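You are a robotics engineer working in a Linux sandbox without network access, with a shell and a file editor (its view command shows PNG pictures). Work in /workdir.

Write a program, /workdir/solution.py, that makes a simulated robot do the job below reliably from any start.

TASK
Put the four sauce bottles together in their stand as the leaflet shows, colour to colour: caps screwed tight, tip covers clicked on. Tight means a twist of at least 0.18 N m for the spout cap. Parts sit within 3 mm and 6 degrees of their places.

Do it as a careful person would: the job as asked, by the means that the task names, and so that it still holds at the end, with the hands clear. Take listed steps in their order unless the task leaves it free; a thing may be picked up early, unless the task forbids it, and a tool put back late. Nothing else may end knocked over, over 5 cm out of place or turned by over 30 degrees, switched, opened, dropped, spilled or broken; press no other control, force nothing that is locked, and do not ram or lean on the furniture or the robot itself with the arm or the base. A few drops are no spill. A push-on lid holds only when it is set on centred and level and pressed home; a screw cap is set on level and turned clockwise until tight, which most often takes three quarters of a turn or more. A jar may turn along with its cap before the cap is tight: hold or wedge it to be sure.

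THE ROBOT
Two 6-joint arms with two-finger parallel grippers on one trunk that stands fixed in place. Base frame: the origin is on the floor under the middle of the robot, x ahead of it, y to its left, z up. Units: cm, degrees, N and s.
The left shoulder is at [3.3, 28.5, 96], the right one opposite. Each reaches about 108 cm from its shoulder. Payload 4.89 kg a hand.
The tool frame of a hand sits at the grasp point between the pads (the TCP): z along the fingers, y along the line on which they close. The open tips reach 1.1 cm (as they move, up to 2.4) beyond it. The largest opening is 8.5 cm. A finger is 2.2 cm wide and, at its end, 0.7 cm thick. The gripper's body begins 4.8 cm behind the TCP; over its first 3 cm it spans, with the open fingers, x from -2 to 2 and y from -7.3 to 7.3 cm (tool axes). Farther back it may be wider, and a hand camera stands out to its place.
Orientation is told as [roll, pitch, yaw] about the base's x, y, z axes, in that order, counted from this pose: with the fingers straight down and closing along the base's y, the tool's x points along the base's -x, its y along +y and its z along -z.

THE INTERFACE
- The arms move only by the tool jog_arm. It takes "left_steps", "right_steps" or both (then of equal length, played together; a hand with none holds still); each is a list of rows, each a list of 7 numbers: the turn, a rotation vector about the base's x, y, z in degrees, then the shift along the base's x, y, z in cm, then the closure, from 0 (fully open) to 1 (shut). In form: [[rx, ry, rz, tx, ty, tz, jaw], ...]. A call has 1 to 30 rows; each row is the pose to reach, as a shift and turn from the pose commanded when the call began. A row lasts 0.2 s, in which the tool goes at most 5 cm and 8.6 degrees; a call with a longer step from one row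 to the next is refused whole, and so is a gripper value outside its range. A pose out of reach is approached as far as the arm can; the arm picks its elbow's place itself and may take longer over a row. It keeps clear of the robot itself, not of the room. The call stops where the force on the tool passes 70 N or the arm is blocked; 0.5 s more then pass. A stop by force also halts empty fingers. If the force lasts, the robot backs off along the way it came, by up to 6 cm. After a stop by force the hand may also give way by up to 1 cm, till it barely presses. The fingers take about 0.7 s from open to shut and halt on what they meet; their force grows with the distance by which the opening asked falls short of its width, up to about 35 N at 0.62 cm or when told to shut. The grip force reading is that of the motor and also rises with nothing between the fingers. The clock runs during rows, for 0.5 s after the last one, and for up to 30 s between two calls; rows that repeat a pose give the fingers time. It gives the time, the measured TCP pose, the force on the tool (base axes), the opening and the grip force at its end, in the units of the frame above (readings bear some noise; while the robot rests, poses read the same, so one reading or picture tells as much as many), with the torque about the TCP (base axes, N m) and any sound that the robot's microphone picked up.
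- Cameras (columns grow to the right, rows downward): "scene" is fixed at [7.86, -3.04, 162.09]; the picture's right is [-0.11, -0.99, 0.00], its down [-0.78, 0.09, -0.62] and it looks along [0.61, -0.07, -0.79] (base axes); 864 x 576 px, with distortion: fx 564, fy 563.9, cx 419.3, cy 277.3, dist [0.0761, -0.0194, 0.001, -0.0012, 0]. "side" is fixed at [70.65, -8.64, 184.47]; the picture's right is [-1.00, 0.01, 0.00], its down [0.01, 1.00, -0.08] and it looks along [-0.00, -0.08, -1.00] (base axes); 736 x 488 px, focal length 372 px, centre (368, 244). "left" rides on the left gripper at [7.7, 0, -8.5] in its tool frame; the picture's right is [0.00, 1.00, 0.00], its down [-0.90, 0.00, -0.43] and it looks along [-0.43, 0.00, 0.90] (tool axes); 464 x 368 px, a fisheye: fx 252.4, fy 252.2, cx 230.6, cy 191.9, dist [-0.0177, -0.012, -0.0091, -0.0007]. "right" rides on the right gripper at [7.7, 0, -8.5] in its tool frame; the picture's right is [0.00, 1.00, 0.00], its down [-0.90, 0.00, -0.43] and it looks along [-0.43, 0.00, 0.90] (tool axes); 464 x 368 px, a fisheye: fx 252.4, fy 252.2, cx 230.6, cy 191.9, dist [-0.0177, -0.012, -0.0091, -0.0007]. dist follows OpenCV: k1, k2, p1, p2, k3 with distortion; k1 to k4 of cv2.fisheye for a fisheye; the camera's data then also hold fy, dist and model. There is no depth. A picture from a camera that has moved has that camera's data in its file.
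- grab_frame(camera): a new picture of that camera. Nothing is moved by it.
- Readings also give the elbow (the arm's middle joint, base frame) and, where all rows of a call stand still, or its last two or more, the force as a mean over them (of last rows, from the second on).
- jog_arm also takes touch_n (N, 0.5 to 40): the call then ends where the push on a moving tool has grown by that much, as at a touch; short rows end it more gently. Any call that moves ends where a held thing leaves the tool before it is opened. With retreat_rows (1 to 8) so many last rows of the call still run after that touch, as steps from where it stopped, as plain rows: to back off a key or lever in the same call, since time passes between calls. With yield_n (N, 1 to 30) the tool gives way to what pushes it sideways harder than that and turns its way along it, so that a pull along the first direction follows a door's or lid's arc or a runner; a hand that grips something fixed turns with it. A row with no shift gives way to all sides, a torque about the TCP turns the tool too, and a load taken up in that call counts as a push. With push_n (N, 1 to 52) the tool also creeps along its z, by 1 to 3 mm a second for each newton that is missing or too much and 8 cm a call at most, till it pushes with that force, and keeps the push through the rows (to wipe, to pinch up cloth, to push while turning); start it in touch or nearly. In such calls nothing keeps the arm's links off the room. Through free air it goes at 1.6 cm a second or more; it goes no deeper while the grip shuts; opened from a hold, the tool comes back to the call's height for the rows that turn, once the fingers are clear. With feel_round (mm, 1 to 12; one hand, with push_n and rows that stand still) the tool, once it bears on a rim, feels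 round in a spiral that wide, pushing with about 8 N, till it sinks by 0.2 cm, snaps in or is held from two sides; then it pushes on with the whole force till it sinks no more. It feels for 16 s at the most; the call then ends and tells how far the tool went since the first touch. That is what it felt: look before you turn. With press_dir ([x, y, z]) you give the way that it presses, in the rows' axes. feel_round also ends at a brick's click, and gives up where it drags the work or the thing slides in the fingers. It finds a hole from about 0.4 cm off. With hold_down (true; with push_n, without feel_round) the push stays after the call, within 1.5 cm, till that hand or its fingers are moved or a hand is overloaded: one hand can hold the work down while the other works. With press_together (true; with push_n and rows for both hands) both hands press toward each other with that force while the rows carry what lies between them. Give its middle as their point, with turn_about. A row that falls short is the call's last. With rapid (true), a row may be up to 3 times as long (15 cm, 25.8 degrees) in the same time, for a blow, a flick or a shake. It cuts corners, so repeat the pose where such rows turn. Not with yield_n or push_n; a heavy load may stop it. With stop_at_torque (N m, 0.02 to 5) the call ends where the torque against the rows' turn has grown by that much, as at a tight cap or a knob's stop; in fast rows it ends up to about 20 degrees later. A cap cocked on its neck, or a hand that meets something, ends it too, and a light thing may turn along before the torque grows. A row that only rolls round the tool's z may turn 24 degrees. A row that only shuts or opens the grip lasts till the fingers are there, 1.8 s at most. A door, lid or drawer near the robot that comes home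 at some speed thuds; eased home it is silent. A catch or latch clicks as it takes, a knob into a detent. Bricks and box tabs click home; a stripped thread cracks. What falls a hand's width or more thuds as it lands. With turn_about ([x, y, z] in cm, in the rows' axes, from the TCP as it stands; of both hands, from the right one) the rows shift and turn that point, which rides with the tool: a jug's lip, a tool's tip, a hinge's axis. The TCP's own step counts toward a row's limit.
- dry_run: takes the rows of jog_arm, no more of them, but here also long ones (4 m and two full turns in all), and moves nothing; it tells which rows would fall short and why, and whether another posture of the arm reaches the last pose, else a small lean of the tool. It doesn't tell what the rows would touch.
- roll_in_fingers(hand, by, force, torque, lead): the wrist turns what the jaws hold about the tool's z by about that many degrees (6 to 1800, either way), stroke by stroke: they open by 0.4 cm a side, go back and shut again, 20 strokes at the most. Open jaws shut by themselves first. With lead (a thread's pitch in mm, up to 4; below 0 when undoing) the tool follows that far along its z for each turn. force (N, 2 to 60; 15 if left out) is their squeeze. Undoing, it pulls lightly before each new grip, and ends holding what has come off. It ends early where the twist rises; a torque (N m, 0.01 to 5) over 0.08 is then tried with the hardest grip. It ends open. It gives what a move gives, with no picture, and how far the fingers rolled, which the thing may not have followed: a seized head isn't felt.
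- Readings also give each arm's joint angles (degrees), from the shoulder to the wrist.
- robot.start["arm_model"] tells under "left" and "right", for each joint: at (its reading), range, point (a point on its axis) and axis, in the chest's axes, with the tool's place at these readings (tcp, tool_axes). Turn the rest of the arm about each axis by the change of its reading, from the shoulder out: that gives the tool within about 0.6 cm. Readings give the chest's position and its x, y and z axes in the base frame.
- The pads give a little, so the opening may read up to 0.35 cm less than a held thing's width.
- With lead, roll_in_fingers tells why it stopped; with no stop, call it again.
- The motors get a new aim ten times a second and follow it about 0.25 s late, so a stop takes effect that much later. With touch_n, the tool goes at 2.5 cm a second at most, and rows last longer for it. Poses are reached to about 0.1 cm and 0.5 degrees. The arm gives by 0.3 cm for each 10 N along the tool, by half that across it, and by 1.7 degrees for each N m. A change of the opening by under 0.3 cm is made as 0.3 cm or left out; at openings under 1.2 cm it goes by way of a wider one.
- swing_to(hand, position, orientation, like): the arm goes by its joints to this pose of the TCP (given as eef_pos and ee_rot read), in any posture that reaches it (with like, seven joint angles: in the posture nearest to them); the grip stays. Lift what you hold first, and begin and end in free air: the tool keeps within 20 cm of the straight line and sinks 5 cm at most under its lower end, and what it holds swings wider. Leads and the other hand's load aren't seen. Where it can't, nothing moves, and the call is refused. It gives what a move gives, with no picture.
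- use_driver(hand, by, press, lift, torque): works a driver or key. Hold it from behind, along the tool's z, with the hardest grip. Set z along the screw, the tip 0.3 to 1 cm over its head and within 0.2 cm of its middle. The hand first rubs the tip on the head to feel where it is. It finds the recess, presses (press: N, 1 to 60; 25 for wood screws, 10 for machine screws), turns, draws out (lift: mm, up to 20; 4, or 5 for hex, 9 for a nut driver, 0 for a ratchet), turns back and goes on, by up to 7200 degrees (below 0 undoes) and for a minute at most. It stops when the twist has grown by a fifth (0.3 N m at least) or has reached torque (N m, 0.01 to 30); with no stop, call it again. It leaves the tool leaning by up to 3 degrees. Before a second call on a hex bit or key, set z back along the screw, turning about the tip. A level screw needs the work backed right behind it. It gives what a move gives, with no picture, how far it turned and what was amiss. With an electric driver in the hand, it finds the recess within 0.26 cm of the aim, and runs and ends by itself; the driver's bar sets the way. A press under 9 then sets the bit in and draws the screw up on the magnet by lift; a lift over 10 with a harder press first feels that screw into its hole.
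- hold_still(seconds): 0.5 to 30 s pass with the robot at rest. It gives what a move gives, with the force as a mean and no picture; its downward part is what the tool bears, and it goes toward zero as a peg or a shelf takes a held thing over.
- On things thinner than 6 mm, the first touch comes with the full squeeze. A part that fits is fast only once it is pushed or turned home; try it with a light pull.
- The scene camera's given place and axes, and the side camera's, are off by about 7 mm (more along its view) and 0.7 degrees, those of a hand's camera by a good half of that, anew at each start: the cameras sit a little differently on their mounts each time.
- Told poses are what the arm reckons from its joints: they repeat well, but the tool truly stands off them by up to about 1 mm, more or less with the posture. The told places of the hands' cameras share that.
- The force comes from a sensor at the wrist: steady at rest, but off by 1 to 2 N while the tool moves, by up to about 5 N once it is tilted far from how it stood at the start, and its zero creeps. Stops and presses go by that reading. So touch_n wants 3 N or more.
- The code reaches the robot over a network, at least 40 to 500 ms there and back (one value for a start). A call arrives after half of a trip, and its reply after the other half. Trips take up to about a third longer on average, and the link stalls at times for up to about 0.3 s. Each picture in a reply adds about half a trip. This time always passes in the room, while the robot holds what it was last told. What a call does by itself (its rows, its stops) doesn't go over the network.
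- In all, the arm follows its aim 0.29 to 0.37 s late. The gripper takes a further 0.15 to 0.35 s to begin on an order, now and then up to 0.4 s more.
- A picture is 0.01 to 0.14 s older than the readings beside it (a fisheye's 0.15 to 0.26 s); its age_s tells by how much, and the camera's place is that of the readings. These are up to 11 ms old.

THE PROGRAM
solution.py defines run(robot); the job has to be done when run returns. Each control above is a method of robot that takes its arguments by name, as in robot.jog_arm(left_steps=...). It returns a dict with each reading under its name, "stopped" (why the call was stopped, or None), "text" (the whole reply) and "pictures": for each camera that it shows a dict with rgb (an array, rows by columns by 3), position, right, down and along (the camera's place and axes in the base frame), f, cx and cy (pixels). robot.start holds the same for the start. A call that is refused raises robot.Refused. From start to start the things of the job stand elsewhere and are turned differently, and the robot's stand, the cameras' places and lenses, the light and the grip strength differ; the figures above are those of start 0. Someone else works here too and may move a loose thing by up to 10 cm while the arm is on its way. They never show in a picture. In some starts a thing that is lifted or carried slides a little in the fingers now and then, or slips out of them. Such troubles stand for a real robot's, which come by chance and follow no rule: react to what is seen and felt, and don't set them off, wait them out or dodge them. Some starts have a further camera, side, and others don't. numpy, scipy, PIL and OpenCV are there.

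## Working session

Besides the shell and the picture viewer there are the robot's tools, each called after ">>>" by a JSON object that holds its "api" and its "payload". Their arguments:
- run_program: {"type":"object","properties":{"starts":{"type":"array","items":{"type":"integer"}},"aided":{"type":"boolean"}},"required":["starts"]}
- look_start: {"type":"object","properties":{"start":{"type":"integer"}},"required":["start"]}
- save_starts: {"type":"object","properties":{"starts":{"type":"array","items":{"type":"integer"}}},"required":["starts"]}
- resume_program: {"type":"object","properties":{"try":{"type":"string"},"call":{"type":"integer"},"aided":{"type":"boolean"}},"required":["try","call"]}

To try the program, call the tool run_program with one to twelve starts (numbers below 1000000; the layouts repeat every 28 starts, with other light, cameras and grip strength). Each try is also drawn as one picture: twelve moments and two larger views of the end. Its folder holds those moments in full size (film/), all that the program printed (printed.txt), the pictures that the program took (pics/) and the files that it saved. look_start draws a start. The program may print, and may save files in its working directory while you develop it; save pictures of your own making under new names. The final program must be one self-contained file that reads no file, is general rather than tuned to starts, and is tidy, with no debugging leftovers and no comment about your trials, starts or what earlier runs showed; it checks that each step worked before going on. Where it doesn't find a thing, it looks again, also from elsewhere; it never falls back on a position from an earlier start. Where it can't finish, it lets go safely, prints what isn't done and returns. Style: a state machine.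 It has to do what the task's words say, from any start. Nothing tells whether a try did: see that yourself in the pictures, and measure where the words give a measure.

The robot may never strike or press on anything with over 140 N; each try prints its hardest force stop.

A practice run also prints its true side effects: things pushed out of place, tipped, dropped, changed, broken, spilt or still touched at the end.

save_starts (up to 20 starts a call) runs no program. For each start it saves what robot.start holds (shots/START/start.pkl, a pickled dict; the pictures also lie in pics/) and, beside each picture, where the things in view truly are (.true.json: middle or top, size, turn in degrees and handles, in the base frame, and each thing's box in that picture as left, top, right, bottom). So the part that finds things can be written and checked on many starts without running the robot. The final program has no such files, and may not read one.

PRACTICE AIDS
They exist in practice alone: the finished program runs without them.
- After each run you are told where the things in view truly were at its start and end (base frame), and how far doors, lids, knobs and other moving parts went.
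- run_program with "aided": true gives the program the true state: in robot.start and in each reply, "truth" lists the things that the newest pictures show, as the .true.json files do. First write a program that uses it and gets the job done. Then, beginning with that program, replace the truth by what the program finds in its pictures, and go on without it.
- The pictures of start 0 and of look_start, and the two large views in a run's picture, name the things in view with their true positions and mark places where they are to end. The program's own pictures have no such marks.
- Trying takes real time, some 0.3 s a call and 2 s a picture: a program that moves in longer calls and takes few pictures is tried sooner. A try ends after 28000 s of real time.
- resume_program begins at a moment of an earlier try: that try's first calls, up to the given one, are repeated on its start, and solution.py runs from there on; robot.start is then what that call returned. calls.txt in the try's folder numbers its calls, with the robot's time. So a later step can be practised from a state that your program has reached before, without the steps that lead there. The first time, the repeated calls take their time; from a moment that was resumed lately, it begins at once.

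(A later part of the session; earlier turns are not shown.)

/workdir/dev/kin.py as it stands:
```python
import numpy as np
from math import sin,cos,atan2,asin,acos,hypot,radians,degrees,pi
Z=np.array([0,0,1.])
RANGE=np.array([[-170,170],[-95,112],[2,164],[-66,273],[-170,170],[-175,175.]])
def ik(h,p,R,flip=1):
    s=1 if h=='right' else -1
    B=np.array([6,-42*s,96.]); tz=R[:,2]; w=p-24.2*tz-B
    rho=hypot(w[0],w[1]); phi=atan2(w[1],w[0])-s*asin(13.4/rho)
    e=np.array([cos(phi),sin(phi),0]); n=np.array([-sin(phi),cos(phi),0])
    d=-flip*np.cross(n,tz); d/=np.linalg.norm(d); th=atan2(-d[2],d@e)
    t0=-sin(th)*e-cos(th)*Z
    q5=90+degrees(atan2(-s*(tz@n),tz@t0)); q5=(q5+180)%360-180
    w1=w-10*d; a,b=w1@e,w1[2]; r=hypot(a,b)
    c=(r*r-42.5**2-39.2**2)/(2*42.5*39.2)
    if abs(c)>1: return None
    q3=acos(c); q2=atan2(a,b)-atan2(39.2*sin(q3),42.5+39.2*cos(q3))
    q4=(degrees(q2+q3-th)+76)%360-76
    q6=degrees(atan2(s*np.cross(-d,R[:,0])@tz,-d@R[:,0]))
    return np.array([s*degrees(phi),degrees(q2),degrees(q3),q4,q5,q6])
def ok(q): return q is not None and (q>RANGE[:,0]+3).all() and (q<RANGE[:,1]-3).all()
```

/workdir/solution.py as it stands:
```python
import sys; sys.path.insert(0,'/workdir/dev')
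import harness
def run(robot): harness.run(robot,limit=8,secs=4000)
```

```bash
cd /workdir/dev; (OMP_NUM_THREADS=1 timeout 560 python lay.py -s 28 29 30 31 32 33 34 35 36 37 38 39 40 41 > ../tmp/lay1.txt 2>&1 &  OMP_NUM_THREADS=1 timeout 560 python lay.py -s 42 43 44 45 46 47 48 49 50 51 52 53 54 55 > ../tmp/lay2.txt 2>&1; wait); cat ../tmp/lay1.txt ../tmp/lay2.txt | cut -c1-220; cat lay.py
```

```text
28 truth 16 missing [] trays 2 []
     
29 truth 16 missing [] trays 2 ['spout cap [88.6, 14.4, 73.7] tilt 121: d=1.6 tilt 90']
     ycover 87/90: rmove4(0,c29) rfit0(45,c4) | rcover 77/90: rmove1(8,c23) rfit0(45,c4)
30 truth 16 missing [] trays 2 []
     
31 truth 16 missing [] trays 2 ['drip valve [77.3, -40.4, 73.3] tilt 17: d=0.4 tilt 0', 'neck seal [43.7, 1.8, 73.6] tilt 0: d=0.9 tilt 0']
     ycap 106/90: rmove2(37,c29) rraise0(38,c9) rfit0(0,c1) | rcover 99/90: rmove1(23,c24) rfit0(45,c4)
32 truth 16 missing [] trays 2 []
     
33 truth 16 missing [] trays 2 []
     gcover 73/90: rmove1(0,c23) rfit0(45,c4)
34 truth 16 missing [] trays 2 ['spout cap [99.4, -54.8, 74.2] tilt 90: d=0.8 tilt 121']
     
35 truth 16 missing [] trays 2 []
     
36 truth 16 missing [] trays 2 []
     
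37 truth 16 missing [] trays 2 []
     ycover 103/90: rmove1(45,c25) rfit0(45,c4)
38 truth 16 missing [] trays 2 []
     ycover 71/90: rmove2(0,c25) rfit0(45,c4) | rcover 86/90: rmove4(0,c29) rfit0(45,c4)
39 truth 16 missing [] trays 2 ['spout cap [80.8, -38.2, 74.1] tilt 102: d=0.2 tilt 92']
     bcover 88/90: rmove1(23,c24) rfit0(45,c4)
40 truth 16 missing [] trays 2 []
     
41 truth 16 missing [] trays 2 []
     bcover 83/90: rmove4(0,c29) rfit0(45,c4) | gcover 103/90: rmove2(45,c27) rfit0(45,c4)
42 truth 16 missing [] trays 2 ['drip valve [86.0, 6.1, 73.0] tilt 0: d=0.4 tilt 143', 'drip valve [83.3, -39.4, 73.3] tilt 17: d=0.5 tilt 1']
     bvalve 93/143: rmove1(8,c23) rraise1(46,c17) rfit0(0,c1) | bcover 98/90: rmove3(23,c28) rfit0(45,c4)
43 truth 16 missing [] trays 2 []
     gcover 105/90: rmove1(45,c25) rfit0(45,c4)
44 truth 16 missing [] trays 2 []
     
45 truth 16 missing [] trays 2 []
     
46 truth 16 missing [] trays 2 []
     gcover 97/90: rmove1(23,c24) rfit0(45,c4)
47 truth 16 missing [] trays 2 []
     
48 truth 16 missing [] trays 2 []
     
49 truth 16 missing [] trays 2 []
     
50 truth 16 missing [] trays 2 []
     
51 truth 16 missing [] trays 2 []
     bcap 88/121: rmove2(30,c27) rraise0(57,c15) rfit0(0,c1)
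52 truth 16 missing [] trays 2 []
     
53 truth 16 missing [] trays 2 []
     
54 truth 16 missing [] trays 2 ['drip valve [73.8, -12.3, 73.0] tilt 0: d=1.4 tilt 0']
     
55 truth 16 missing [] trays 2 []
     
"lay.py [-s] starts: survey from logged pictures (-s: redo), check against truth, plan every part"
from m import *
import time
from collections import Counter
NAMES={'bottle':'bottle','seal':'neck seal','valve':'drip valve','cap':'spout cap','cover':'tip cover'}
class L:
    def __init__(s): s.reply={}; [s.set(h,S.PARKED[h],8.53) for h in S.HANDS]
    def set(s,h,pose,w): s.reply.update({h+'_eef_pos':pose.position,h+'_ee_rot':S.Rotation.from_matrix(pose.rotation@S.FINGERS_DOWN).as_euler('xyz',degrees=True),h+'_opening':w})
def survey_views(s):
    if s<38:
        sys.path.insert(0,'/workdir/tmp'); import t7
        vs,T,O=t7.views(s); return vs,T
    E=[pickle.load(open(f,'rb')) for f in sorted(glob.glob(f'/workdir/runs/03[12]_start{s}/log/[0-9]*.pkl'))]
    vs=[]
    for h in('left','right'):
        P=[e['pic'] for e in E if e['cam']==h]; l=S.Lens(P[0]); l.calibrate(P); vs+=[S.View(p,l,8.53) for p in P]
    T={(t['name'],tuple(t['centre'])):t for e in E for t in e['truth'] or []}
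    return vs,list(T.values())
def room_of(s,redo=False):
    f=f'/workdir/tmp/lay{s}.pkl'
    if os.path.exists(f) and not redo: return pickle.load(open(f,'rb'))
    vs,T=survey_views(s); room=S.Room(); found=S.find_stand(vs)
    room.table,room.table_width=S.find_table(vs,found[0]); room.leaflet=S.find_leaflet(vs,room.table,room.table_width)
    room.trays=S.find_trays(vs,room); room.stand,room.order=found
    for kind in S.SEATS:
        for c,n in Counter(S.colour_of(kind,x) for x in S.SAUCES).items(): room.loose+=S.detect(vs,room,kind,c,n)
    room.ribs=[S.Frame(S.at_height(p.middle,72),room.table.yaw) for p in room.loose if p.kind=='seal']
    pickle.dump((room,T),open(f,'wb')); return room,T
def arms_of(r):
    l=L(); arms=[S.Arm(l,h,r) for h in S.HANDS]; arms[0].other,arms[1].other=arms[1],arms[0]; return arms
def check(s,r,T):
    out=[]
    for t in T:
        k=[k for k,n in NAMES.items() if t['name'].endswith(n)]
        if not k: continue
        P=[p for p in r.loose if p.kind==k[0]]; p=min(P,key=lambda p:S.norm(p.middle-t['centre'])); d=S.norm(p.middle-t['centre'])
        if d>0.6 or abs(p.tilt-t['tilt'])>8: out.append(f"{t['name']} {t['centre']} tilt {t['tilt']}: d={d:.1f} tilt {p.tilt:.0f}")
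    miss=[(k,c) for k in S.SEATS for c,n in Counter(S.colour_of(k,x) for x in S.SAUCES).items() if sum((p.kind,p.colour)==(k,c) for p in r.loose)<n]
    print(s,'truth',len(T),'missing',miss,'trays',len(r.trays),out,flush=True)
def plan(s,r):
    r=pickle.loads(pickle.dumps(r)); r.failed_grasps=[]; arms=arms_of(r); out=[]
    for kind in S.SEATS:
        for sauce in r.order:
            P=[p for p in r.loose if p.kind==kind and p.colour==S.colour_of(kind,sauce)]
            if P:
                p=P[0]; txt=f"{sauce[0]}{kind} {S.norm((p.middle-S.ARM_BASE['right'])*S.FLAT):.0f}/{p.tilt:.0f}:"
                for n in range(4):
                    t=time.time(); g=S.plan_grasp(arms,p,sauce)
                    if not g: txt+='NONE'; break
                    txt+=f" {g.arm.hand[0]}{g.purpose}{S.HOLDS[kind].index(g.hold) if g.hold in S.HOLDS[kind] else ''}({g.pose.lean:.0f},c{g.cost:.0f}"+(f",{time.time()-t:.0f}s)" if time.time()-t>2 else ')')
                    if g.purpose=='fit': break
                    r.loose.remove(p)
                    if g.purpose=='push': p=p.moved(p.middle+g.way)
                    else: p=S.plan_drop(g.arm,g.held,g.hold,S.drop_rotation(g.pose.rotation,g.held,g.purpose),p,sauce,g.purpose=='move').part
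                    r.loose.append(p)
                r.loose.remove(p)
                if not g or n>1+(kind=='cap') or 's)' in txt or any('move%d'%k in txt for k in range(1,7)) or '-v' in sys.argv: out.append(txt)
            r.fitted[kind,sauce]=r.seat(kind,sauce)
        if kind=='cap': out+=[f'NO TIGHTEN {x}' for x in r.order if S.plan_tightening(arms,x) is None]
    print('    ',' | '.join(out),flush=True)
if __name__=='__main__':
    redo='-s' in sys.argv
    for s in [int(a) for a in sys.argv[1:] if a[0]!='-']:
        r,T=room_of(s,redo); check(s,r,T)
        if '-n' not in sys.argv: plan(s,r)
```

```bash
cd /workdir; for r in runs/037_start31 runs/037_start29; do echo $r; grep " tighten " $r/trace.txt | sed -E 's/\{.turn_about.: array\(\[[^]]*\]\),? ?//' | cut -c1-230; done
```

```text
runs/037_start31
539 tighten l 5 [-0.01  0.1   0.14  0.05 -0.04 -5.96  0.33] {'touch_n': 6.0} -> [58.95, 1.17, 87.54] [0.0, -0.1, 7.7] F [0.5, 1.3, 0.9] T [-0.18, 0.07, 0.03] w 5.72   t 1305.9
540 tighten l 3 [0. 0. 0. 0. 0. 0. 1.] {} -> [58.93, 1.2, 87.55] [0.1, 0.2, 7.7] F [0.8, 1.7, 0.5] T [-0.22, 0.07, 0.16] w 4.48   t 1308.1
541 tighten l 3 [-0. -0. -2.  0.  0.  0.  1.] } -> [58.93, 1.21, 87.55] [0.1, 0.3, 6.6] F [-0.1, 1.6, 0.3] T [-0.25, -0.04, 0.53] w 4.48   t 1309.7
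542 tighten l 3 [0.   0.   0.   0.   0.   0.   0.33] {} -> [58.94, 1.21, 87.55] [0.1, 0.3, 5.6] F [-0.1, 0.7, 0.7] T [-0.14, -0.01, 0.04] w 5.69   t 1311.6
543 tighten l 5 [0.   0.   0.   0.   0.   6.   0.33] {} -> [58.92, 1.22, 93.51] [0.1, 0.3, 5.6] F [0.2, 0.6, 0.8] T [-0.1, 0.04, 0.02] w 5.69   t 1313.6
544 tighten r 3 [0.   0.   0.   0.   0.   0.   0.32] {} -> [58.05, 0.31, 79.82] [-0.2, -62.0, 45.2] F [-0.6, -0.5, -3.0] T [0.3, -0.3, -0.02] w 5.83   t 1315.6
545 tighten r 5 [ 0.    0.    0.   -4.36 -4.38  3.29  0.32] {} -> [53.66, -4.06, 83.13] [-0.2, -62.0, 45.2] F [-0.8, -0.8, -3.3] T [0.35, -0.32, -0.02] w 5.83   t 1317.6
554 tighten l 6 [ 0.24 -0.32 -0.58 -0.03 -0.03 -6.05  0.33] {'touch_n': 6.0} -> [63.82, -3.95, 87.46] [-0.3, 0.0, 36.5] F [0.1, 0.6, 0.6] T [-0.1, 0.03, 0.04] w 5.69   t 1347.5
555 tighten l 3 [0. 0. 0. 0. 0. 0. 1.] {} -> [63.82, -3.95, 87.49] [-0.1, -0.2, 36.3] F [0.0, 0.4, 1.2] T [-0.14, -0.11, 0.0] w 4.48   t 1349.7
556 tighten l 3 [-0. -0. -2.  0.  0.  0.  1.] } -> [63.83, -3.95, 87.49] [-0.1, -0.2, 34.3] F [0.3, 1.8, 1.4] T [-0.32, 0.06, 0.1] w 4.48   t 1351.2
557 tighten l 3 [-0. -0. -2.  0.  0.  0.  1.] } -> [63.83, -3.95, 87.48] [-0.1, -0.2, 32.3] F [-0.1, 1.2, 1.2] T [-0.19, -0.01, 0.09] w 4.48   t 1352.8
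558 tighten l 3 [-0. -0. -2.  0.  0.  0.  1.] } -> [63.83, -3.95, 87.48] [-0.1, -0.2, 30.3] F [0.2, 1.0, 1.6] T [-0.12, 0.02, 0.08] w 4.48   t 1354.4
559 tighten l 3 [-0. -0. -2.  0.  0.  0.  1.] } -> [63.83, -3.95, 87.48] [-0.1, -0.2, 28.4] F [1.1, 0.3, 1.5] T [-0.04, 0.12, 0.1] w 4.48   t 1356.0
560 tighten l 20 [ -0.   -0.  -51.9   0.    0.    0.    1. ] 'stop_at_torque': 0.09} -> [63.83, -3.96, 87.48] [0.1, -0.2, 15.9] F [-0.1, 1.6, 1.1] T [-0.21, -0.03, -0.26] w 4.48 stopped in row 6 (left hand): the torque grew by the
561 tighten l 3 [-0. -0. -2.  0.  0.  0.  1.] } -> [63.83, -3.98, 87.49] [0.0, -0.2, 14.9] F [-0.1, -0.1, 1.1] T [-0.18, -0.02, 0.15] w 4.48   t 1360.4
562 tighten l 3 [-0. -0. -2.  0.  0.  0.  1.] } -> [63.83, -3.98, 87.49] [0.1, -0.2, 12.9] F [0.3, 0.9, 1.4] T [-0.18, -0.03, 0.23] w 4.48   t 1362.0
563 tighten l 3 [-0. -0. -2.  0.  0.  0.  1.] } -> [63.84, -3.98, 87.5] [0.2, -0.3, 11.0] F [1.1, 1.7, 0.8] T [-0.22, 0.09, 0.12] w 4.48   t 1363.7
564 tighten l 3 [-0. -0. -2.  0.  0.  0.  1.] } -> [63.84, -3.97, 87.49] [0.0, -0.1, 9.0] F [0.3, 0.5, 1.0] T [-0.01, 0.04, 0.3] w 4.48   t 1365.3
565 tighten l 3 [-0. -0. -2.  0.  0.  0.  1.] } -> [63.83, -3.98, 87.49] [0.0, -0.1, 7.1] F [-0.6, -0.3, 0.9] T [-0.08, -0.02, 0.39] w 4.48   t 1366.9
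566 tighten l 3 [0.   0.   0.   0.   0.   0.   0.33] {} -> [63.83, -3.97, 87.49] [0.0, -0.1, 6.6] F [-0.2, 0.4, 0.9] T [-0.08, -0.04, 0.01] w 5.69   t 1368.9
567 tighten l 5 [0.   0.   0.   0.   0.   6.   0.33] {} -> [63.86, -3.97, 93.47] [0.0, -0.1, 6.6] F [0.0, 0.6, 0.6] T [-0.1, 0.02, 0.01] w 5.69   t 1370.8
568 tighten r 3 [0.   0.   0.   0.   0.   0.   0.32] {} -> [63.04, -4.79, 79.81] [0.5, -61.7, 44.6] F [-1.0, -1.6, -3.1] T [0.39, -0.31, 0.05] w 5.8   t 1372.8
569 tighten r 5 [ 0.    0.    0.   -4.36 -4.38  3.29  0.32] {} -> [58.63, -9.23, 83.09] [0.4, -61.7, 44.6] F [-1.0, -1.6, -3.4] T [0.41, -0.36, 0.05] w 5.8   t 1374.8
578 tighten l 6 [ 0.12 -0.16 -0.02  0.03 -0.02 -6.08  0.33] {'touch_n': 6.0} -> [69.0, -8.84, 87.44] [0.0, 0.2, 36.1] F [0.2, 1.0, 0.9] T [-0.18, 0.03, 0.03] w 5.69   t 1406.5
579 tighten l 3 [0. 0. 0. 0. 0. 0. 1.] {} -> [68.99, -8.85, 87.47] [-0.1, 0.1, 36.1] F [0.4, -2.3, 1.5] T [-0.3, -0.04, 0.09] w 4.45   t 1409.2
580 tighten l 3 [-0. -0. -2.  0.  0.  0.  1.] } -> [68.99, -8.85, 87.48] [-0.1, 0.2, 34.6] F [-0.4, 0.6, 1.7] T [-0.16, 0.0, 0.31] w 4.45   t 1410.8
581 tighten l 3 [-0. -0. -2.  0.  0.  0.  1.] } -> [69.0, -8.84, 87.49] [-0.1, 0.1, 32.3] F [0.8, 1.1, 1.4] T [-0.06, 0.02, 0.21] w 4.45   t 1412.3
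582 tighten l 3 [-0. -0. -2.  0.  0.  0.  1.] } -> [68.92, -8.86, 87.46] [-0.2, -0.1, 30.6] F [1.3, -0.2, 2.6] T [-0.11, -0.07, 0.16] w 4.45   t 1413.9
583 tighten l 3 [-0. -0. -2.  0.  0.  0.  1.] } -> [68.91, -8.88, 87.49] [-0.2, 0.0, 28.6] F [0.0, -1.9, 1.3] T [-0.31, -0.05, 0.24] w 4.45   t 1415.6
584 tighten l 3 [-0. -0. -2.  0.  0.  0.  1.] } -> [68.92, -8.87, 87.48] [-0.1, -0.1, 26.5] F [0.5, 0.1, 1.4] T [-0.34, 0.01, 0.29] w 4.45   t 1417.2
585 tighten l 3 [-0. -0. -2.  0.  0.  0.  1.] } -> [68.92, -8.85, 87.49] [-0.2, -0.2, 24.9] F [0.3, 0.8, 0.4] T [-0.22, 0.03, 0.38] w 4.45   t 1418.8
586 tighten l 3 [0.   0.   0.   0.   0.   0.   0.33] {} -> [68.93, -8.85, 87.38] [-0.2, -0.2, 23.9] F [-0.2, 0.9, 0.2] T [-0.14, -0.01, 0.02] w 5.76   t 1420.8
587 tighten l 5 [0.   0.   0.   0.   0.   6.   0.33] {} -> [68.91, -8.86, 93.39] [-0.2, -0.2, 23.9] F [0.0, 0.3, 0.1] T [-0.06, 0.03, 0.03] w 5.76   t 1422.8
588 tighten r 3 [0.   0.   0.   0.   0.   0.   0.32] {} -> [68.11, -9.61, 79.79] [-0.5, -62.1, 45.4] F [-0.7, -1.4, -3.8] T [0.44, -0.37, 0.04] w 5.8   t 1424.8
589 tighten r 5 [ 0.    0.    0.   -4.36 -4.38  3.29  0.32] {} -> [63.71, -14.04, 82.98] [-0.5, -62.1, 45.4] F [-1.4, -1.1, -4.1] T [0.46, -0.46, -0.06] w 5.8   t 1426.8
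599 tighten l 5 [-0.06 -0.08  0.15 -0.03 -0.1  -6.    0.33] {'touch_n': 6.0} -> [73.9, -14.03, 87.58] [0.1, 0.0, 50.3] F [0.1, 0.8, 1.0] T [-0.11, 0.01, 0.03] w 5.76   t 1461.1
600 tighten l 3 [0. 0. 0. 0. 0. 0. 1.] {} -> [73.91, -14.03, 87.58] [-0.2, -0.1, 50.3] F [-0.3, 0.2, 1.0] T [-0.09, -0.06, 0.03] w 4.48   t 1463.3
601 tighten l 3 [-0. -0. -2.  0.  0.  0.  1.] } -> [73.92, -14.04, 87.58] [-0.2, -0.1, 48.7] F [-0.3, 0.8, 1.0] T [-0.11, -0.03, 0.14] w 4.48   t 1464.9
602 tighten l 3 [-0. -0. -2.  0.  0.  0.  1.] } -> [73.92, -14.04, 87.57] [-0.2, -0.1, 46.7] F [0.5, 0.9, 0.8] T [-0.13, 0.03, 0.1] w 4.48   t 1466.5
603 tighten l 3 [-0. -0. -2.  0.  0.  0.  1.] } -> [73.92, -14.04, 87.57] [-0.2, -0.1, 44.7] F [1.5, 0.8, 0.6] T [-0.11, 0.16, 0.09] w 4.48   t 1468.1
604 tighten l 3 [-0. -0. -2.  0.  0.  0.  1.] } -> [73.92, -14.05, 87.59] [-0.2, -0.1, 43.0] F [0.3, -0.1, 0.6] T [-0.14, -0.01, 0.31] w 4.48   t 1469.7
605 tighten l 3 [-0. -0. -2.  0.  0.  0.  1.] } -> [73.91, -14.05, 87.57] [-0.2, -0.1, 40.6] F [-0.7, -0.2, 3.2] T [0.0, -0.02, 0.1] w 4.48   t 1471.2
606 tighten l 3 [-0. -0. -2.  0.  0.  0.  1.] } -> [73.92, -14.05, 87.6] [-0.2, -0.1, 38.6] F [0.0, -0.1, 1.9] T [-0.07, 0.0, 0.05] w 4.48   t 1472.8
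607 tighten l 3 [-0. -0. -2.  0.  0.  0.  1.] } -> [73.92, -14.05, 87.59] [-0.2, -0.1, 36.6] F [0.4, 0.6, 3.0] T [-0.1, 0.01, 0.09] w 4.48   t 1474.3
608 tighten l 18 [ -0.   -0.  -46.3   0.    0.    0.    1. ] 'stop_at_torque': 0.09} -> [73.94, -14.11, 87.57] [-0.1, 0.1, 6.8] F [-0.3, 0.8, 0.2] T [-0.06, 0.06, -0.09] w 4.48 stopped in row 11 (left hand): the torque grew by the
609 tighten l 3 [-0. -0. -2.  0.  0.  0.  1.] } -> [73.94, -14.13, 87.59] [-0.2, 0.1, 5.9] F [0.3, -0.5, 0.7] T [-0.03, 0.04, 0.37] w 4.48   t 1480.5
610 tighten l 3 [0.   0.   0.   0.   0.   0.   0.33] {} -> [73.94, -14.13, 87.59] [-0.2, 0.1, 5.4] F [-0.1, 0.4, 0.9] T [-0.09, -0.03, 0.01] w 5.69   t 1482.4
611 tighten l 5 [0.   0.   0.   0.   0.   6.   0.33] {} -> [73.93, -14.13, 93.53] [-0.2, 0.1, 5.4] F [0.6, 0.8, 0.7] T [-0.13, 0.09, 0.02] w 5.69   t 1484.4
612 tighten r 3 [0.   0.   0.   0.   0.   0.   0.32] {} -> [73.08, -14.92, 79.8] [0.2, -61.7, 44.7] F [-1.6, -1.1, -4.0] T [0.44, -0.44, -0.06] w 5.8   t 1486.4
613 tighten r 5 [ 0.    0.    0.   -4.36 -4.38  3.29  0.32] {} -> [68.71, -19.27, 83.06] [0.2, -61.7, 44.7] F [-0.6, -1.2, -3.8] T [0.43, -0.36, 0.04] w 5.8   t 1488.4
runs/037_start29
538 tighten l 5 [-0.06 -0.08 -0.13  0.06  0.01 -5.99  0.33] {'touch_n': 6.0} -> [65.85, 16.71, 87.57] [0.1, 0.0, 52.2] F [-0.5, 0.3, 0.9] T [-0.04, -0.09, 0.04] w 5.72   t 1144.0
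539 tighten l 3 [0. 0. 0. 0. 0. 0. 1.] {} -> [65.91, 16.65, 87.58] [-0.1, 0.0, 52.1] F [-0.3, -0.3, 3.4] T [0.05, 0.18, 0.22] w 4.49   t 1145.7
540 tighten l 3 [-0. -0. -2.  0.  0.  0.  1.] } -> [65.92, 16.65, 87.56] [-0.1, 0.0, 51.0] F [-0.4, -0.5, 3.4] T [-0.03, -0.06, 0.55] w 4.49   t 1147.0
541 tighten l 3 [0.   0.   0.   0.   0.   0.   0.33] {} -> [65.9, 16.66, 87.55] [-0.1, 0.0, 50.0] F [-1.0, 0.0, 0.8] T [-0.02, -0.15, 0.04] w 5.68   t 1148.8
542 tighten l 5 [0.   0.   0.   0.   0.   6.   0.33] {} -> [65.84, 16.66, 93.5] [-0.1, 0.0, 50.0] F [-0.6, 0.0, 0.0] T [0.0, -0.11, 0.02] w 5.68   t 1150.5
543 tighten r 3 [0.   0.   0.   0.   0.   0.   0.32] {} -> [65.01, 15.84, 79.86] [-0.8, -61.9, 43.4] F [-0.9, -0.5, 2.1] T [-0.16, 0.13, 0.03] w 5.81   t 1152.2
544 tighten r 5 [ 0.    0.    0.   -4.56 -4.17  3.29  0.32] {} -> [60.48, 11.69, 83.08] [-0.9, -61.9, 43.4] F [-0.8, -0.6, 1.2] T [-0.06, 0.05, 0.02] w 5.81   t 1153.9
553 tighten l 6 [ 0.19  0.07 -0.05  0.04 -0.06 -6.02  0.33] {'touch_n': 6.0} -> [70.72, 11.36, 87.52] [0.3, -0.2, 19.7] F [-0.6, -0.3, 0.5] T [0.03, -0.11, 0.05] w 5.68   t 1179.3
554 tighten l 3 [0. 0. 0. 0. 0. 0. 1.] {} -> [70.71, 11.37, 87.56] [0.4, -0.2, 19.7] F [-0.7, 0.0, 0.4] T [0.12, -0.14, 0.12] w 4.49   t 1181.2
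555 tighten l 3 [-0. -0. -2.  0.  0.  0.  1.] } -> [70.72, 11.36, 87.55] [0.3, -0.2, 18.7] F [-0.6, -0.6, 0.3] T [0.01, -0.1, 0.45] w 4.49   t 1182.5
556 tighten l 3 [0.   0.   0.   0.   0.   0.   0.33] {} -> [70.72, 11.36, 87.55] [0.3, -0.2, 17.7] F [-0.7, -0.5, 0.4] T [0.05, -0.11, 0.03] w 5.63   t 1184.2
557 tighten l 5 [0.   0.   0.   0.   0.   6.   0.33] {} -> [70.72, 11.34, 93.52] [0.3, -0.2, 17.7] F [-0.6, 0.0, 0.2] T [0.01, -0.11, 0.01] w 5.63   t 1185.9
558 tighten r 3 [0.   0.   0.   0.   0.   0.   0.32] {} -> [69.84, 10.55, 79.82] [0.6, -61.8, 42.2] F [-1.1, -1.4, 1.7] T [-0.05, 0.07, 0.06] w 5.83   t 1187.4
559 tighten r 5 [ 0.    0.    0.   -4.56 -4.17  3.29  0.32] {} -> [65.21, 6.36, 83.07] [0.6, -61.8, 42.2] F [-0.8, -0.7, 1.8] T [-0.12, 0.12, 0.03] w 5.83   t 1189.1
568 tighten l 5 [-0.01  0.14 -0.31  0.05 -0.02 -5.99  0.33] {'touch_n': 6.0} -> [75.5, 6.13, 87.49] [0.3, 0.2, 47.5] F [-0.2, -0.6, 0.3] T [0.09, -0.07, 0.04] w 5.63   t 1216.2
569 tighten l 3 [0. 0. 0. 0. 0. 0. 1.] {} -> [75.52, 6.12, 87.53] [0.2, 0.2, 47.6] F [-0.1, -0.3, 2.8] T [0.07, -0.18, -0.03] w 4.44   t 1218.7
570 tighten l 3 [-0. -0. -2.  0.  0.  0.  1.] } -> [75.53, 6.13, 87.5] [0.2, 0.2, 45.9] F [0.0, -0.1, 1.5] T [0.01, -0.08, 0.09] w 4.44   t 1220.0
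571 tighten l 3 [-0. -0. -2.  0.  0.  0.  1.] } -> [75.53, 6.12, 87.53] [0.2, 0.2, 43.9] F [-0.4, -0.5, 1.0] T [0.02, -0.02, 0.14] w 4.44   t 1221.3
572 tighten l 3 [-0. -0. -2.  0.  0.  0.  1.] } -> [75.53, 6.11, 87.5] [0.2, 0.2, 41.9] F [-0.1, -0.1, 2.9] T [-0.06, 0.02, 0.06] w 4.44   t 1222.6
573 tighten l 3 [-0. -0. -2.  0.  0.  0.  1.] } -> [75.53, 6.11, 87.52] [0.2, 0.2, 39.9] F [-1.2, -0.3, 1.4] T [-0.02, -0.04, 0.21] w 4.44   t 1224.0
574 tighten l 3 [-0. -0. -2.  0.  0.  0.  1.] } -> [75.53, 6.11, 87.49] [0.2, 0.2, 37.9] F [-0.7, -0.4, 1.6] T [0.04, -0.17, 0.08] w 4.44   t 1225.2
575 tighten l 3 [-0. -0. -2.  0.  0.  0.  1.] } -> [75.52, 6.11, 87.52] [0.2, 0.2, 36.0] F [-1.2, -0.9, 0.6] T [0.08, -0.1, 0.08] w 4.44   t 1226.5
576 tighten l 3 [-0. -0. -2.  0.  0.  0.  1.] } -> [75.53, 6.1, 87.49] [0.2, 0.2, 33.8] F [-1.2, -0.5, 2.7] T [0.13, -0.12, 0.11] w 4.44   t 1227.8
577 tighten l 18 [ -0.   -0.  -46.3   0.    0.    0.    1. ] 'stop_at_torque': 0.09} -> [75.52, 6.11, 87.52] [0.3, 0.1, 31.4] F [-0.3, 0.0, -0.3] T [0.04, -0.13, -0.21] w 4.44 stopped in row 3 (left hand): the torque grew by the a
578 tighten l 3 [-0. -0. -2.  0.  0.  0.  1.] } -> [75.54, 6.09, 87.52] [0.3, 0.1, 30.4] F [-0.3, -0.5, -0.3] T [0.0, -0.14, 0.29] w 4.44   t 1230.2
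579 tighten l 3 [-0. -0. -2.  0.  0.  0.  1.] } -> [75.55, 6.07, 87.58] [0.2, 0.2, 28.7] F [-0.6, -0.8, 0.1] T [-0.05, -0.07, 0.53] w 4.44   t 1231.5
580 tighten l 3 [0.   0.   0.   0.   0.   0.   0.33] {} -> [75.55, 6.07, 87.58] [0.2, 0.2, 27.7] F [-0.4, -0.2, -0.4] T [0.03, -0.08, 0.02] w 5.72   t 1233.7
581 tighten l 5 [0.   0.   0.   0.   0.   6.   0.33] {} -> [75.52, 6.08, 93.56] [0.2, 0.2, 27.7] F [-0.3, -0.4, -0.7] T [0.05, -0.06, 0.02] w 5.72   t 1235.4
582 tighten r 3 [0.   0.   0.   0.   0.   0.   0.32] {} -> [74.67, 5.31, 79.78] [-0.2, -62.0, 42.2] F [-0.8, -0.9, 1.7] T [-0.09, 0.11, 0.07] w 5.83   t 1237.1
583 tighten r 5 [ 0.    0.    0.   -4.56 -4.17  3.29  0.32] {} -> [70.1, 1.1, 83.03] [-0.2, -62.0, 42.2] F [-0.8, -1.0, 2.3] T [-0.12, 0.17, 0.09] w 5.83   t 1238.8
592 tighten l 6 [ 0.21  0.07 -0.07  0.04 -0.05 -6.05  0.33] {'touch_n': 6.0} -> [80.39, 0.85, 87.46] [0.1, -0.2, 46.1] F [-0.3, 0.6, 0.5] T [-0.07, -0.06, 0.04] w 5.72   t 1267.5
593 tighten l 3 [0. 0. 0. 0. 0. 0. 1.] {} -> [80.42, 0.83, 87.5] [0.1, -0.2, 46.0] F [0.3, -0.5, 0.3] T [0.07, -0.11, 0.1] w 4.44   t 1269.9
594 tighten l 3 [-0. -0. -2.  0.  0.  0.  1.] } -> [80.41, 0.81, 87.5] [0.1, -0.2, 44.2] F [-0.4, -0.9, 0.4] T [-0.02, -0.05, 0.25] w 4.44   t 1271.2
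595 tighten l 3 [-0. -0. -2.  0.  0.  0.  1.] } -> [80.41, 0.81, 87.5] [0.1, -0.1, 42.8] F [-0.5, -0.4, 0.5] T [-0.08, -0.1, 0.3] w 4.44   t 1272.5
596 tighten l 3 [-0. -0. -2.  0.  0.  0.  1.] } -> [80.39, 0.8, 87.51] [0.1, 0.0, 40.9] F [-1.3, -0.8, 1.4] T [0.03, 0.04, 0.42] w 4.44   t 1273.8
597 tighten l 3 [0.   0.   0.   0.   0.   0.   0.33] {} -> [80.4, 0.79, 87.49] [0.1, 0.0, 39.9] F [-0.3, -0.3, 0.4] T [0.07, -0.07, 0.03] w 5.63   t 1275.5
598 tighten l 5 [0.   0.   0.   0.   0.   6.   0.33] {} -> [80.38, 0.79, 93.49] [0.1, 0.0, 39.9] F [-1.1, 0.6, -0.1] T [-0.08, -0.18, 0.0] w 5.63   t 1277.2
599 tighten r 3 [0.   0.   0.   0.   0.   0.   0.32] {} -> [79.53, 0.04, 79.75] [0.3, -61.7, 42.2] F [-1.3, -1.3, 1.9] T [-0.09, 0.08, 0.06] w 5.81   t 1278.9
600 tighten r 5 [ 0.    0.    0.   -4.56 -4.17  3.29  0.32] {} -> [74.99, -4.2, 83.09] [0.3, -61.7, 42.2] F [-0.9, -0.5, 1.8] T [-0.14, 0.11, 0.01] w 5.81   t 1280.6
```

```bash
cd /workdir; grep -rl "crack" runs/*/printed.txt runs/*/trace.txt runs/*/calls.txt 2>/dev/null | head; ls runs | tr '\n' ' '; grep -rh "heard" runs/*/trace.txt runs/*/printed.txt | grep -o "heard[^]]*" | sort | uniq -c | sort -rn | head -20; grep -l -i "torque" runs/*/solution.py | head -30
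```

```text
003_start0 004_start0 005_start0 006_start0 007_start0 008_start0 009_start0 010_start0 011_start0 012_start0 013_start0 014_start0 015_start0 016_start0 017_start0 018_start0 019_start0 020_start0 021_start0 022_start0 023_start0 024_start1 024_start5 025_start28 025_start29 025_start30 025_start31 025_start32 025_start33 025_start34 025_start35 025_start36 025_start37 026_start0 027_start0 028_start0 028_start29 028_start31 028_start33 028_start35 028_start36 029_start0 030_start0 031_start38 031_start39 031_start40 031_start41 031_start42 031_start43 031_start44 031_start45 031_start46 032_start47 032_start48 032_start49 032_start50 032_start51 032_start52 032_start53 032_start54 032_start55 033_start53 034_start0 035_start29 035_start31 035_start41 035_start51 036_start29 036_start31 036_start41 036_start51 037_start29 037_start31 037_start38 037_start42      21 heard: snap'
runs/015_start0/solution.py
runs/016_start0/solution.py
runs/017_start0/solution.py
runs/018_start0/solution.py
runs/019_start0/solution.py
runs/020_start0/solution.py
runs/021_start0/solution.py
runs/022_start0/solution.py
```

```bash
cd /workdir; cat dev/probe.py | head -60; sed -n 550,562p runs/037_start31/calls.txt | cut -c1-200; cat runs/037_start31/printed.txt | cut -c1-160 | tail -50
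```

```text
import numpy as np, os, sys, pickle, time
from scipy.spatial.transform import Rotation as Rot
R0=np.diag([-1.,1,-1])
def Rof(rpy): return Rot.from_euler('xyz',rpy,degrees=True).as_matrix()@R0
Z=np.array([0,0,1.])
def frame(z,y):
    z=np.array(z,float); z/=np.linalg.norm(z); y=np.array(y,float); y-=z*(z@y); y/=np.linalg.norm(y)
    return np.array([np.cross(y,z),y,z]).T
class A:
    def __init__(s,robot):
        s.r=robot; s.last=robot.start; s.jaw={h:(0 if s.last[h+'_opening']>8.3 else 1) for h in('left','right')}; s.log=[]
    def pose(s,h): return np.array(s.last[h+'_eef_pos']),Rof(s.last[h+'_ee_rot'])
    def say(s,h,tag=''):
        L=s.last
        print(tag,h,L[h+'_eef_pos'],L[h+'_ee_rot'],'F',L[h+'_wrist_force'],'T',L[h+'_wrist_torque'],'open',L[h+'_opening'],L[h+'_finger_force'],L['stopped'],L['t'],[k+':'+str(L[k]) for k in L if not k.startswith(('left_','right_','chest','text','pictures','stopped','t','left joints','right joints'))])
    def go(s,h,p=None,R=None,jaw=None,step=4,quiet=False,**kw):
        if jaw is not None: s.jaw[h]=jaw
        if p is None: p=s.pose(h)[0]
        if R is None: R=s.pose(h)[1]
        while True:
            p0,Rr=s.pose(h); d=np.array(p)-p0; rv=Rot.from_matrix(R@Rr.T).as_rotvec(degrees=True)
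            n=int(max(np.linalg.norm(d)/step,np.linalg.norm(rv)/8))+1
            rows=[list(rv*k/n)+list(d*k/n)+[s.jaw[h]] for k in range(1,min(n,30)+1)]
            s.last=s.r.jog_arm(**{h+'_steps':[[float(x) for x in r] for r in rows]},**kw)
            if n<=30 or s.last['stopped']: break
        if not quiet: s.say(h,str(np.round(p,2)))
    def by(s,h,d,**kw): s.go(h,s.pose(h)[0]+d,**kw)
    def grip(s,h,jaw):
        s.jaw[h]=jaw
        s.last=s.r.jog_arm(**{h+'_steps':[[0,0,0,0,0,0,jaw]]*3}); s.say(h,'grip %.3f'%jaw)
    def shot(s,h,tag=''):
        r=s.r.grab_frame(camera=h); p=r['pictures'][h]
        s.log.append(dict(tag=tag,cam=h,pic=p,read={k:v for k,v in s.last.items() if k not in('pictures','text')}))
        pickle.dump(s.log,open('log.pkl','wb')); return p
    def campose(s,target,dist,along,down):
        along=np.array(along,float); along/=np.linalg.norm(along)
        down=np.array(down,float); down-=along*(along@down); down/=np.linalg.norm(down)
        right=np.cross(down,along)
        Ct=np.array([[0,1,0],[-0.902,0,-0.4316],[-0.4316,0,0.902]]).T
        R=np.array([right,down,along]).T@Ct.T
        R=Rot.from_matrix(R).as_matrix()
        c=np.array(target)-along*dist
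        return c-R@np.array([7.7,0,-8.5]),R
    def cam(s,h,target,dist,along,down,tag=''):
        s.go(h,*s.campose(target,dist,along,down))
        return s.shot(h,tag)
a0=np.radians(-45); U=np.array([np.cos(a0),np.sin(a0),0]); V=np.array([-np.sin(a0),np.cos(a0),0])
O=np.array([66,-7,72.])
T=lambda u,v,z: O+u*U+v*V+z*Z
def tip(w): return 1.1+np.sqrt(5.75**2-(w/2-0.55)**2)-4.4
def az(d): return np.array([np.cos(np.radians(d)),np.sin(np.radians(d)),0])
from kin import ik, ok
def swing(tz):
    ax=np.cross(-Z,tz); s=np.linalg.norm(ax)
    return ax/(s+1e-12)*np.arctan2(s,-tz[2])
def split(R):
    sw=swing(R[:,2]); M=Rot.from_rotvec(-sw).as_matrix()@R@R0.T
    return sw,np.arctan2(M[1,0],M[0,0])
def join(sw,yaw): return (Rot.from_rotvec(sw)*Rot.from_rotvec(yaw*Z)).as_matrix()@R0
def Ry(yaw,tilt=0,toward=0):
550 1337.5 s jog_arm
551 1337.8 s grab_frame
552 1341.9 s jog_arm
553 1343.9 s jog_arm
554 1347.5 s jog_arm
555 1349.7 s jog_arm
556 1351.2 s jog_arm
557 1352.8 s jog_arm
558 1354.4 s jog_arm
559 1356.0 s jog_arm
560 1358.8 s jog_arm
561 1360.4 s jog_arm
562 1362.0 s jog_arm
[140] red seal t=327.6
    140 [44.29  9.66 73.65] tilt 0 az 0 right fit 0 lean 0
[163] green seal t=375.6
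    163 [43.61  1.92 73.65] tilt 0 az 0 right fit 0 lean 0
    182 push_seal [] stopped in row 5 (right hand): the held thing left the tool; the commanded pose is now the measured one
[188] brown valve t=435.3
    188 [ 86.44 -27.42  73.59] tilt 1 az 179 right fit 0 lean 0
[204] yellow valve t=470.8
    204 [ 84.49 -50.93  72.98] tilt 0 az 140 right fit 0 lean 0
[222] red valve t=508.9
    222 [ 77.25 -40.24  73.16] tilt 142 az -25 right move 1 lean 18
    237 [ 94.21 -44.25  72.99] tilt 1 az 159 right raise 0 lean 15
    245 set_aside [] stopped in row 12 (right hand): the held thing left the tool; the commanded pose is now the measured one
Setback in set_aside: the blue valve has slipped.
    248 search
    252 [ 88.81 -30.77  73.58] tilt 0 az 169 right fit 0 lean 0
[269] green valve t=622.8
    269 [ 78.03 -31.57  73.72] tilt 136 az 56 right raise 1 lean 45
    283 [ 78.2  -29.11  73.59] tilt 1 az 166 right fit 0 lean 0
[301] brown cap t=692.8
    301 [78.47 -5.82 73.65] tilt 120 az -86 right raise 0 lean 50
    316 [ 77.38 -28.74  75.36] tilt 0 az 133 right fit 0 lean 0
[360] yellow cap t=840.2
    360 [108.61 -17.35  74.24] tilt 89 az 150 right move 2 lean 41
    373 [ 78.33 -28.82  74.85] tilt 89 az -168 right raise 0 lean 38
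    386 [ 78.16 -28.47  75.37] tilt 1 az 144 right fit 0 lean 0
[430] red cap t=1022.5
    430 [ 89.66 -13.57  75.38] tilt 1 az 44 right fit 0 lean 0
[472] green cap t=1130.8
    472 [ 93.58 -21.49  74.82] tilt 90 az -121 right raise 0 lean 45
Setback in pick_up: the green cap has moved.
[479] green cap t=1149.3
    479 [ 95.25 -20.13  75.37] tilt 0 az -172 right raise 0 lean 8
    491 [ 78.3  -28.5   75.37] tilt 1 az 95 right fit 0 lean 0
[530] brown twist t=1275.1
[545] yellow twist t=1317.6
[569] red twist t=1374.8
[589] green twist t=1426.8
[613] brown cover t=1488.4
    613 [ 63.48 -26.01  72.66] tilt 90 az 31 right fit 0 lean 38
[650] yellow cover t=1573.0
    650 [ 50.6  -17.69  72.66] tilt 90 az 174 right fit 0 lean 45
[677] red cover t=1631.0
    677 [104.36 -29.98  72.66] tilt 90 az 98 right move 1 lean 23
    691 [ 78.99 -29.27  73.26] tilt 90 az 176 right fit 0 lean 45
[716] green cover t=1725.8
    716 [ 58.25 -12.9   72.66] tilt 90 az -106 right fit 0 lean 45
[742] green cover t=1789.3
All four bottles are put together.
calls 744 t 1797.8 cpu 69 setbacks 2
```

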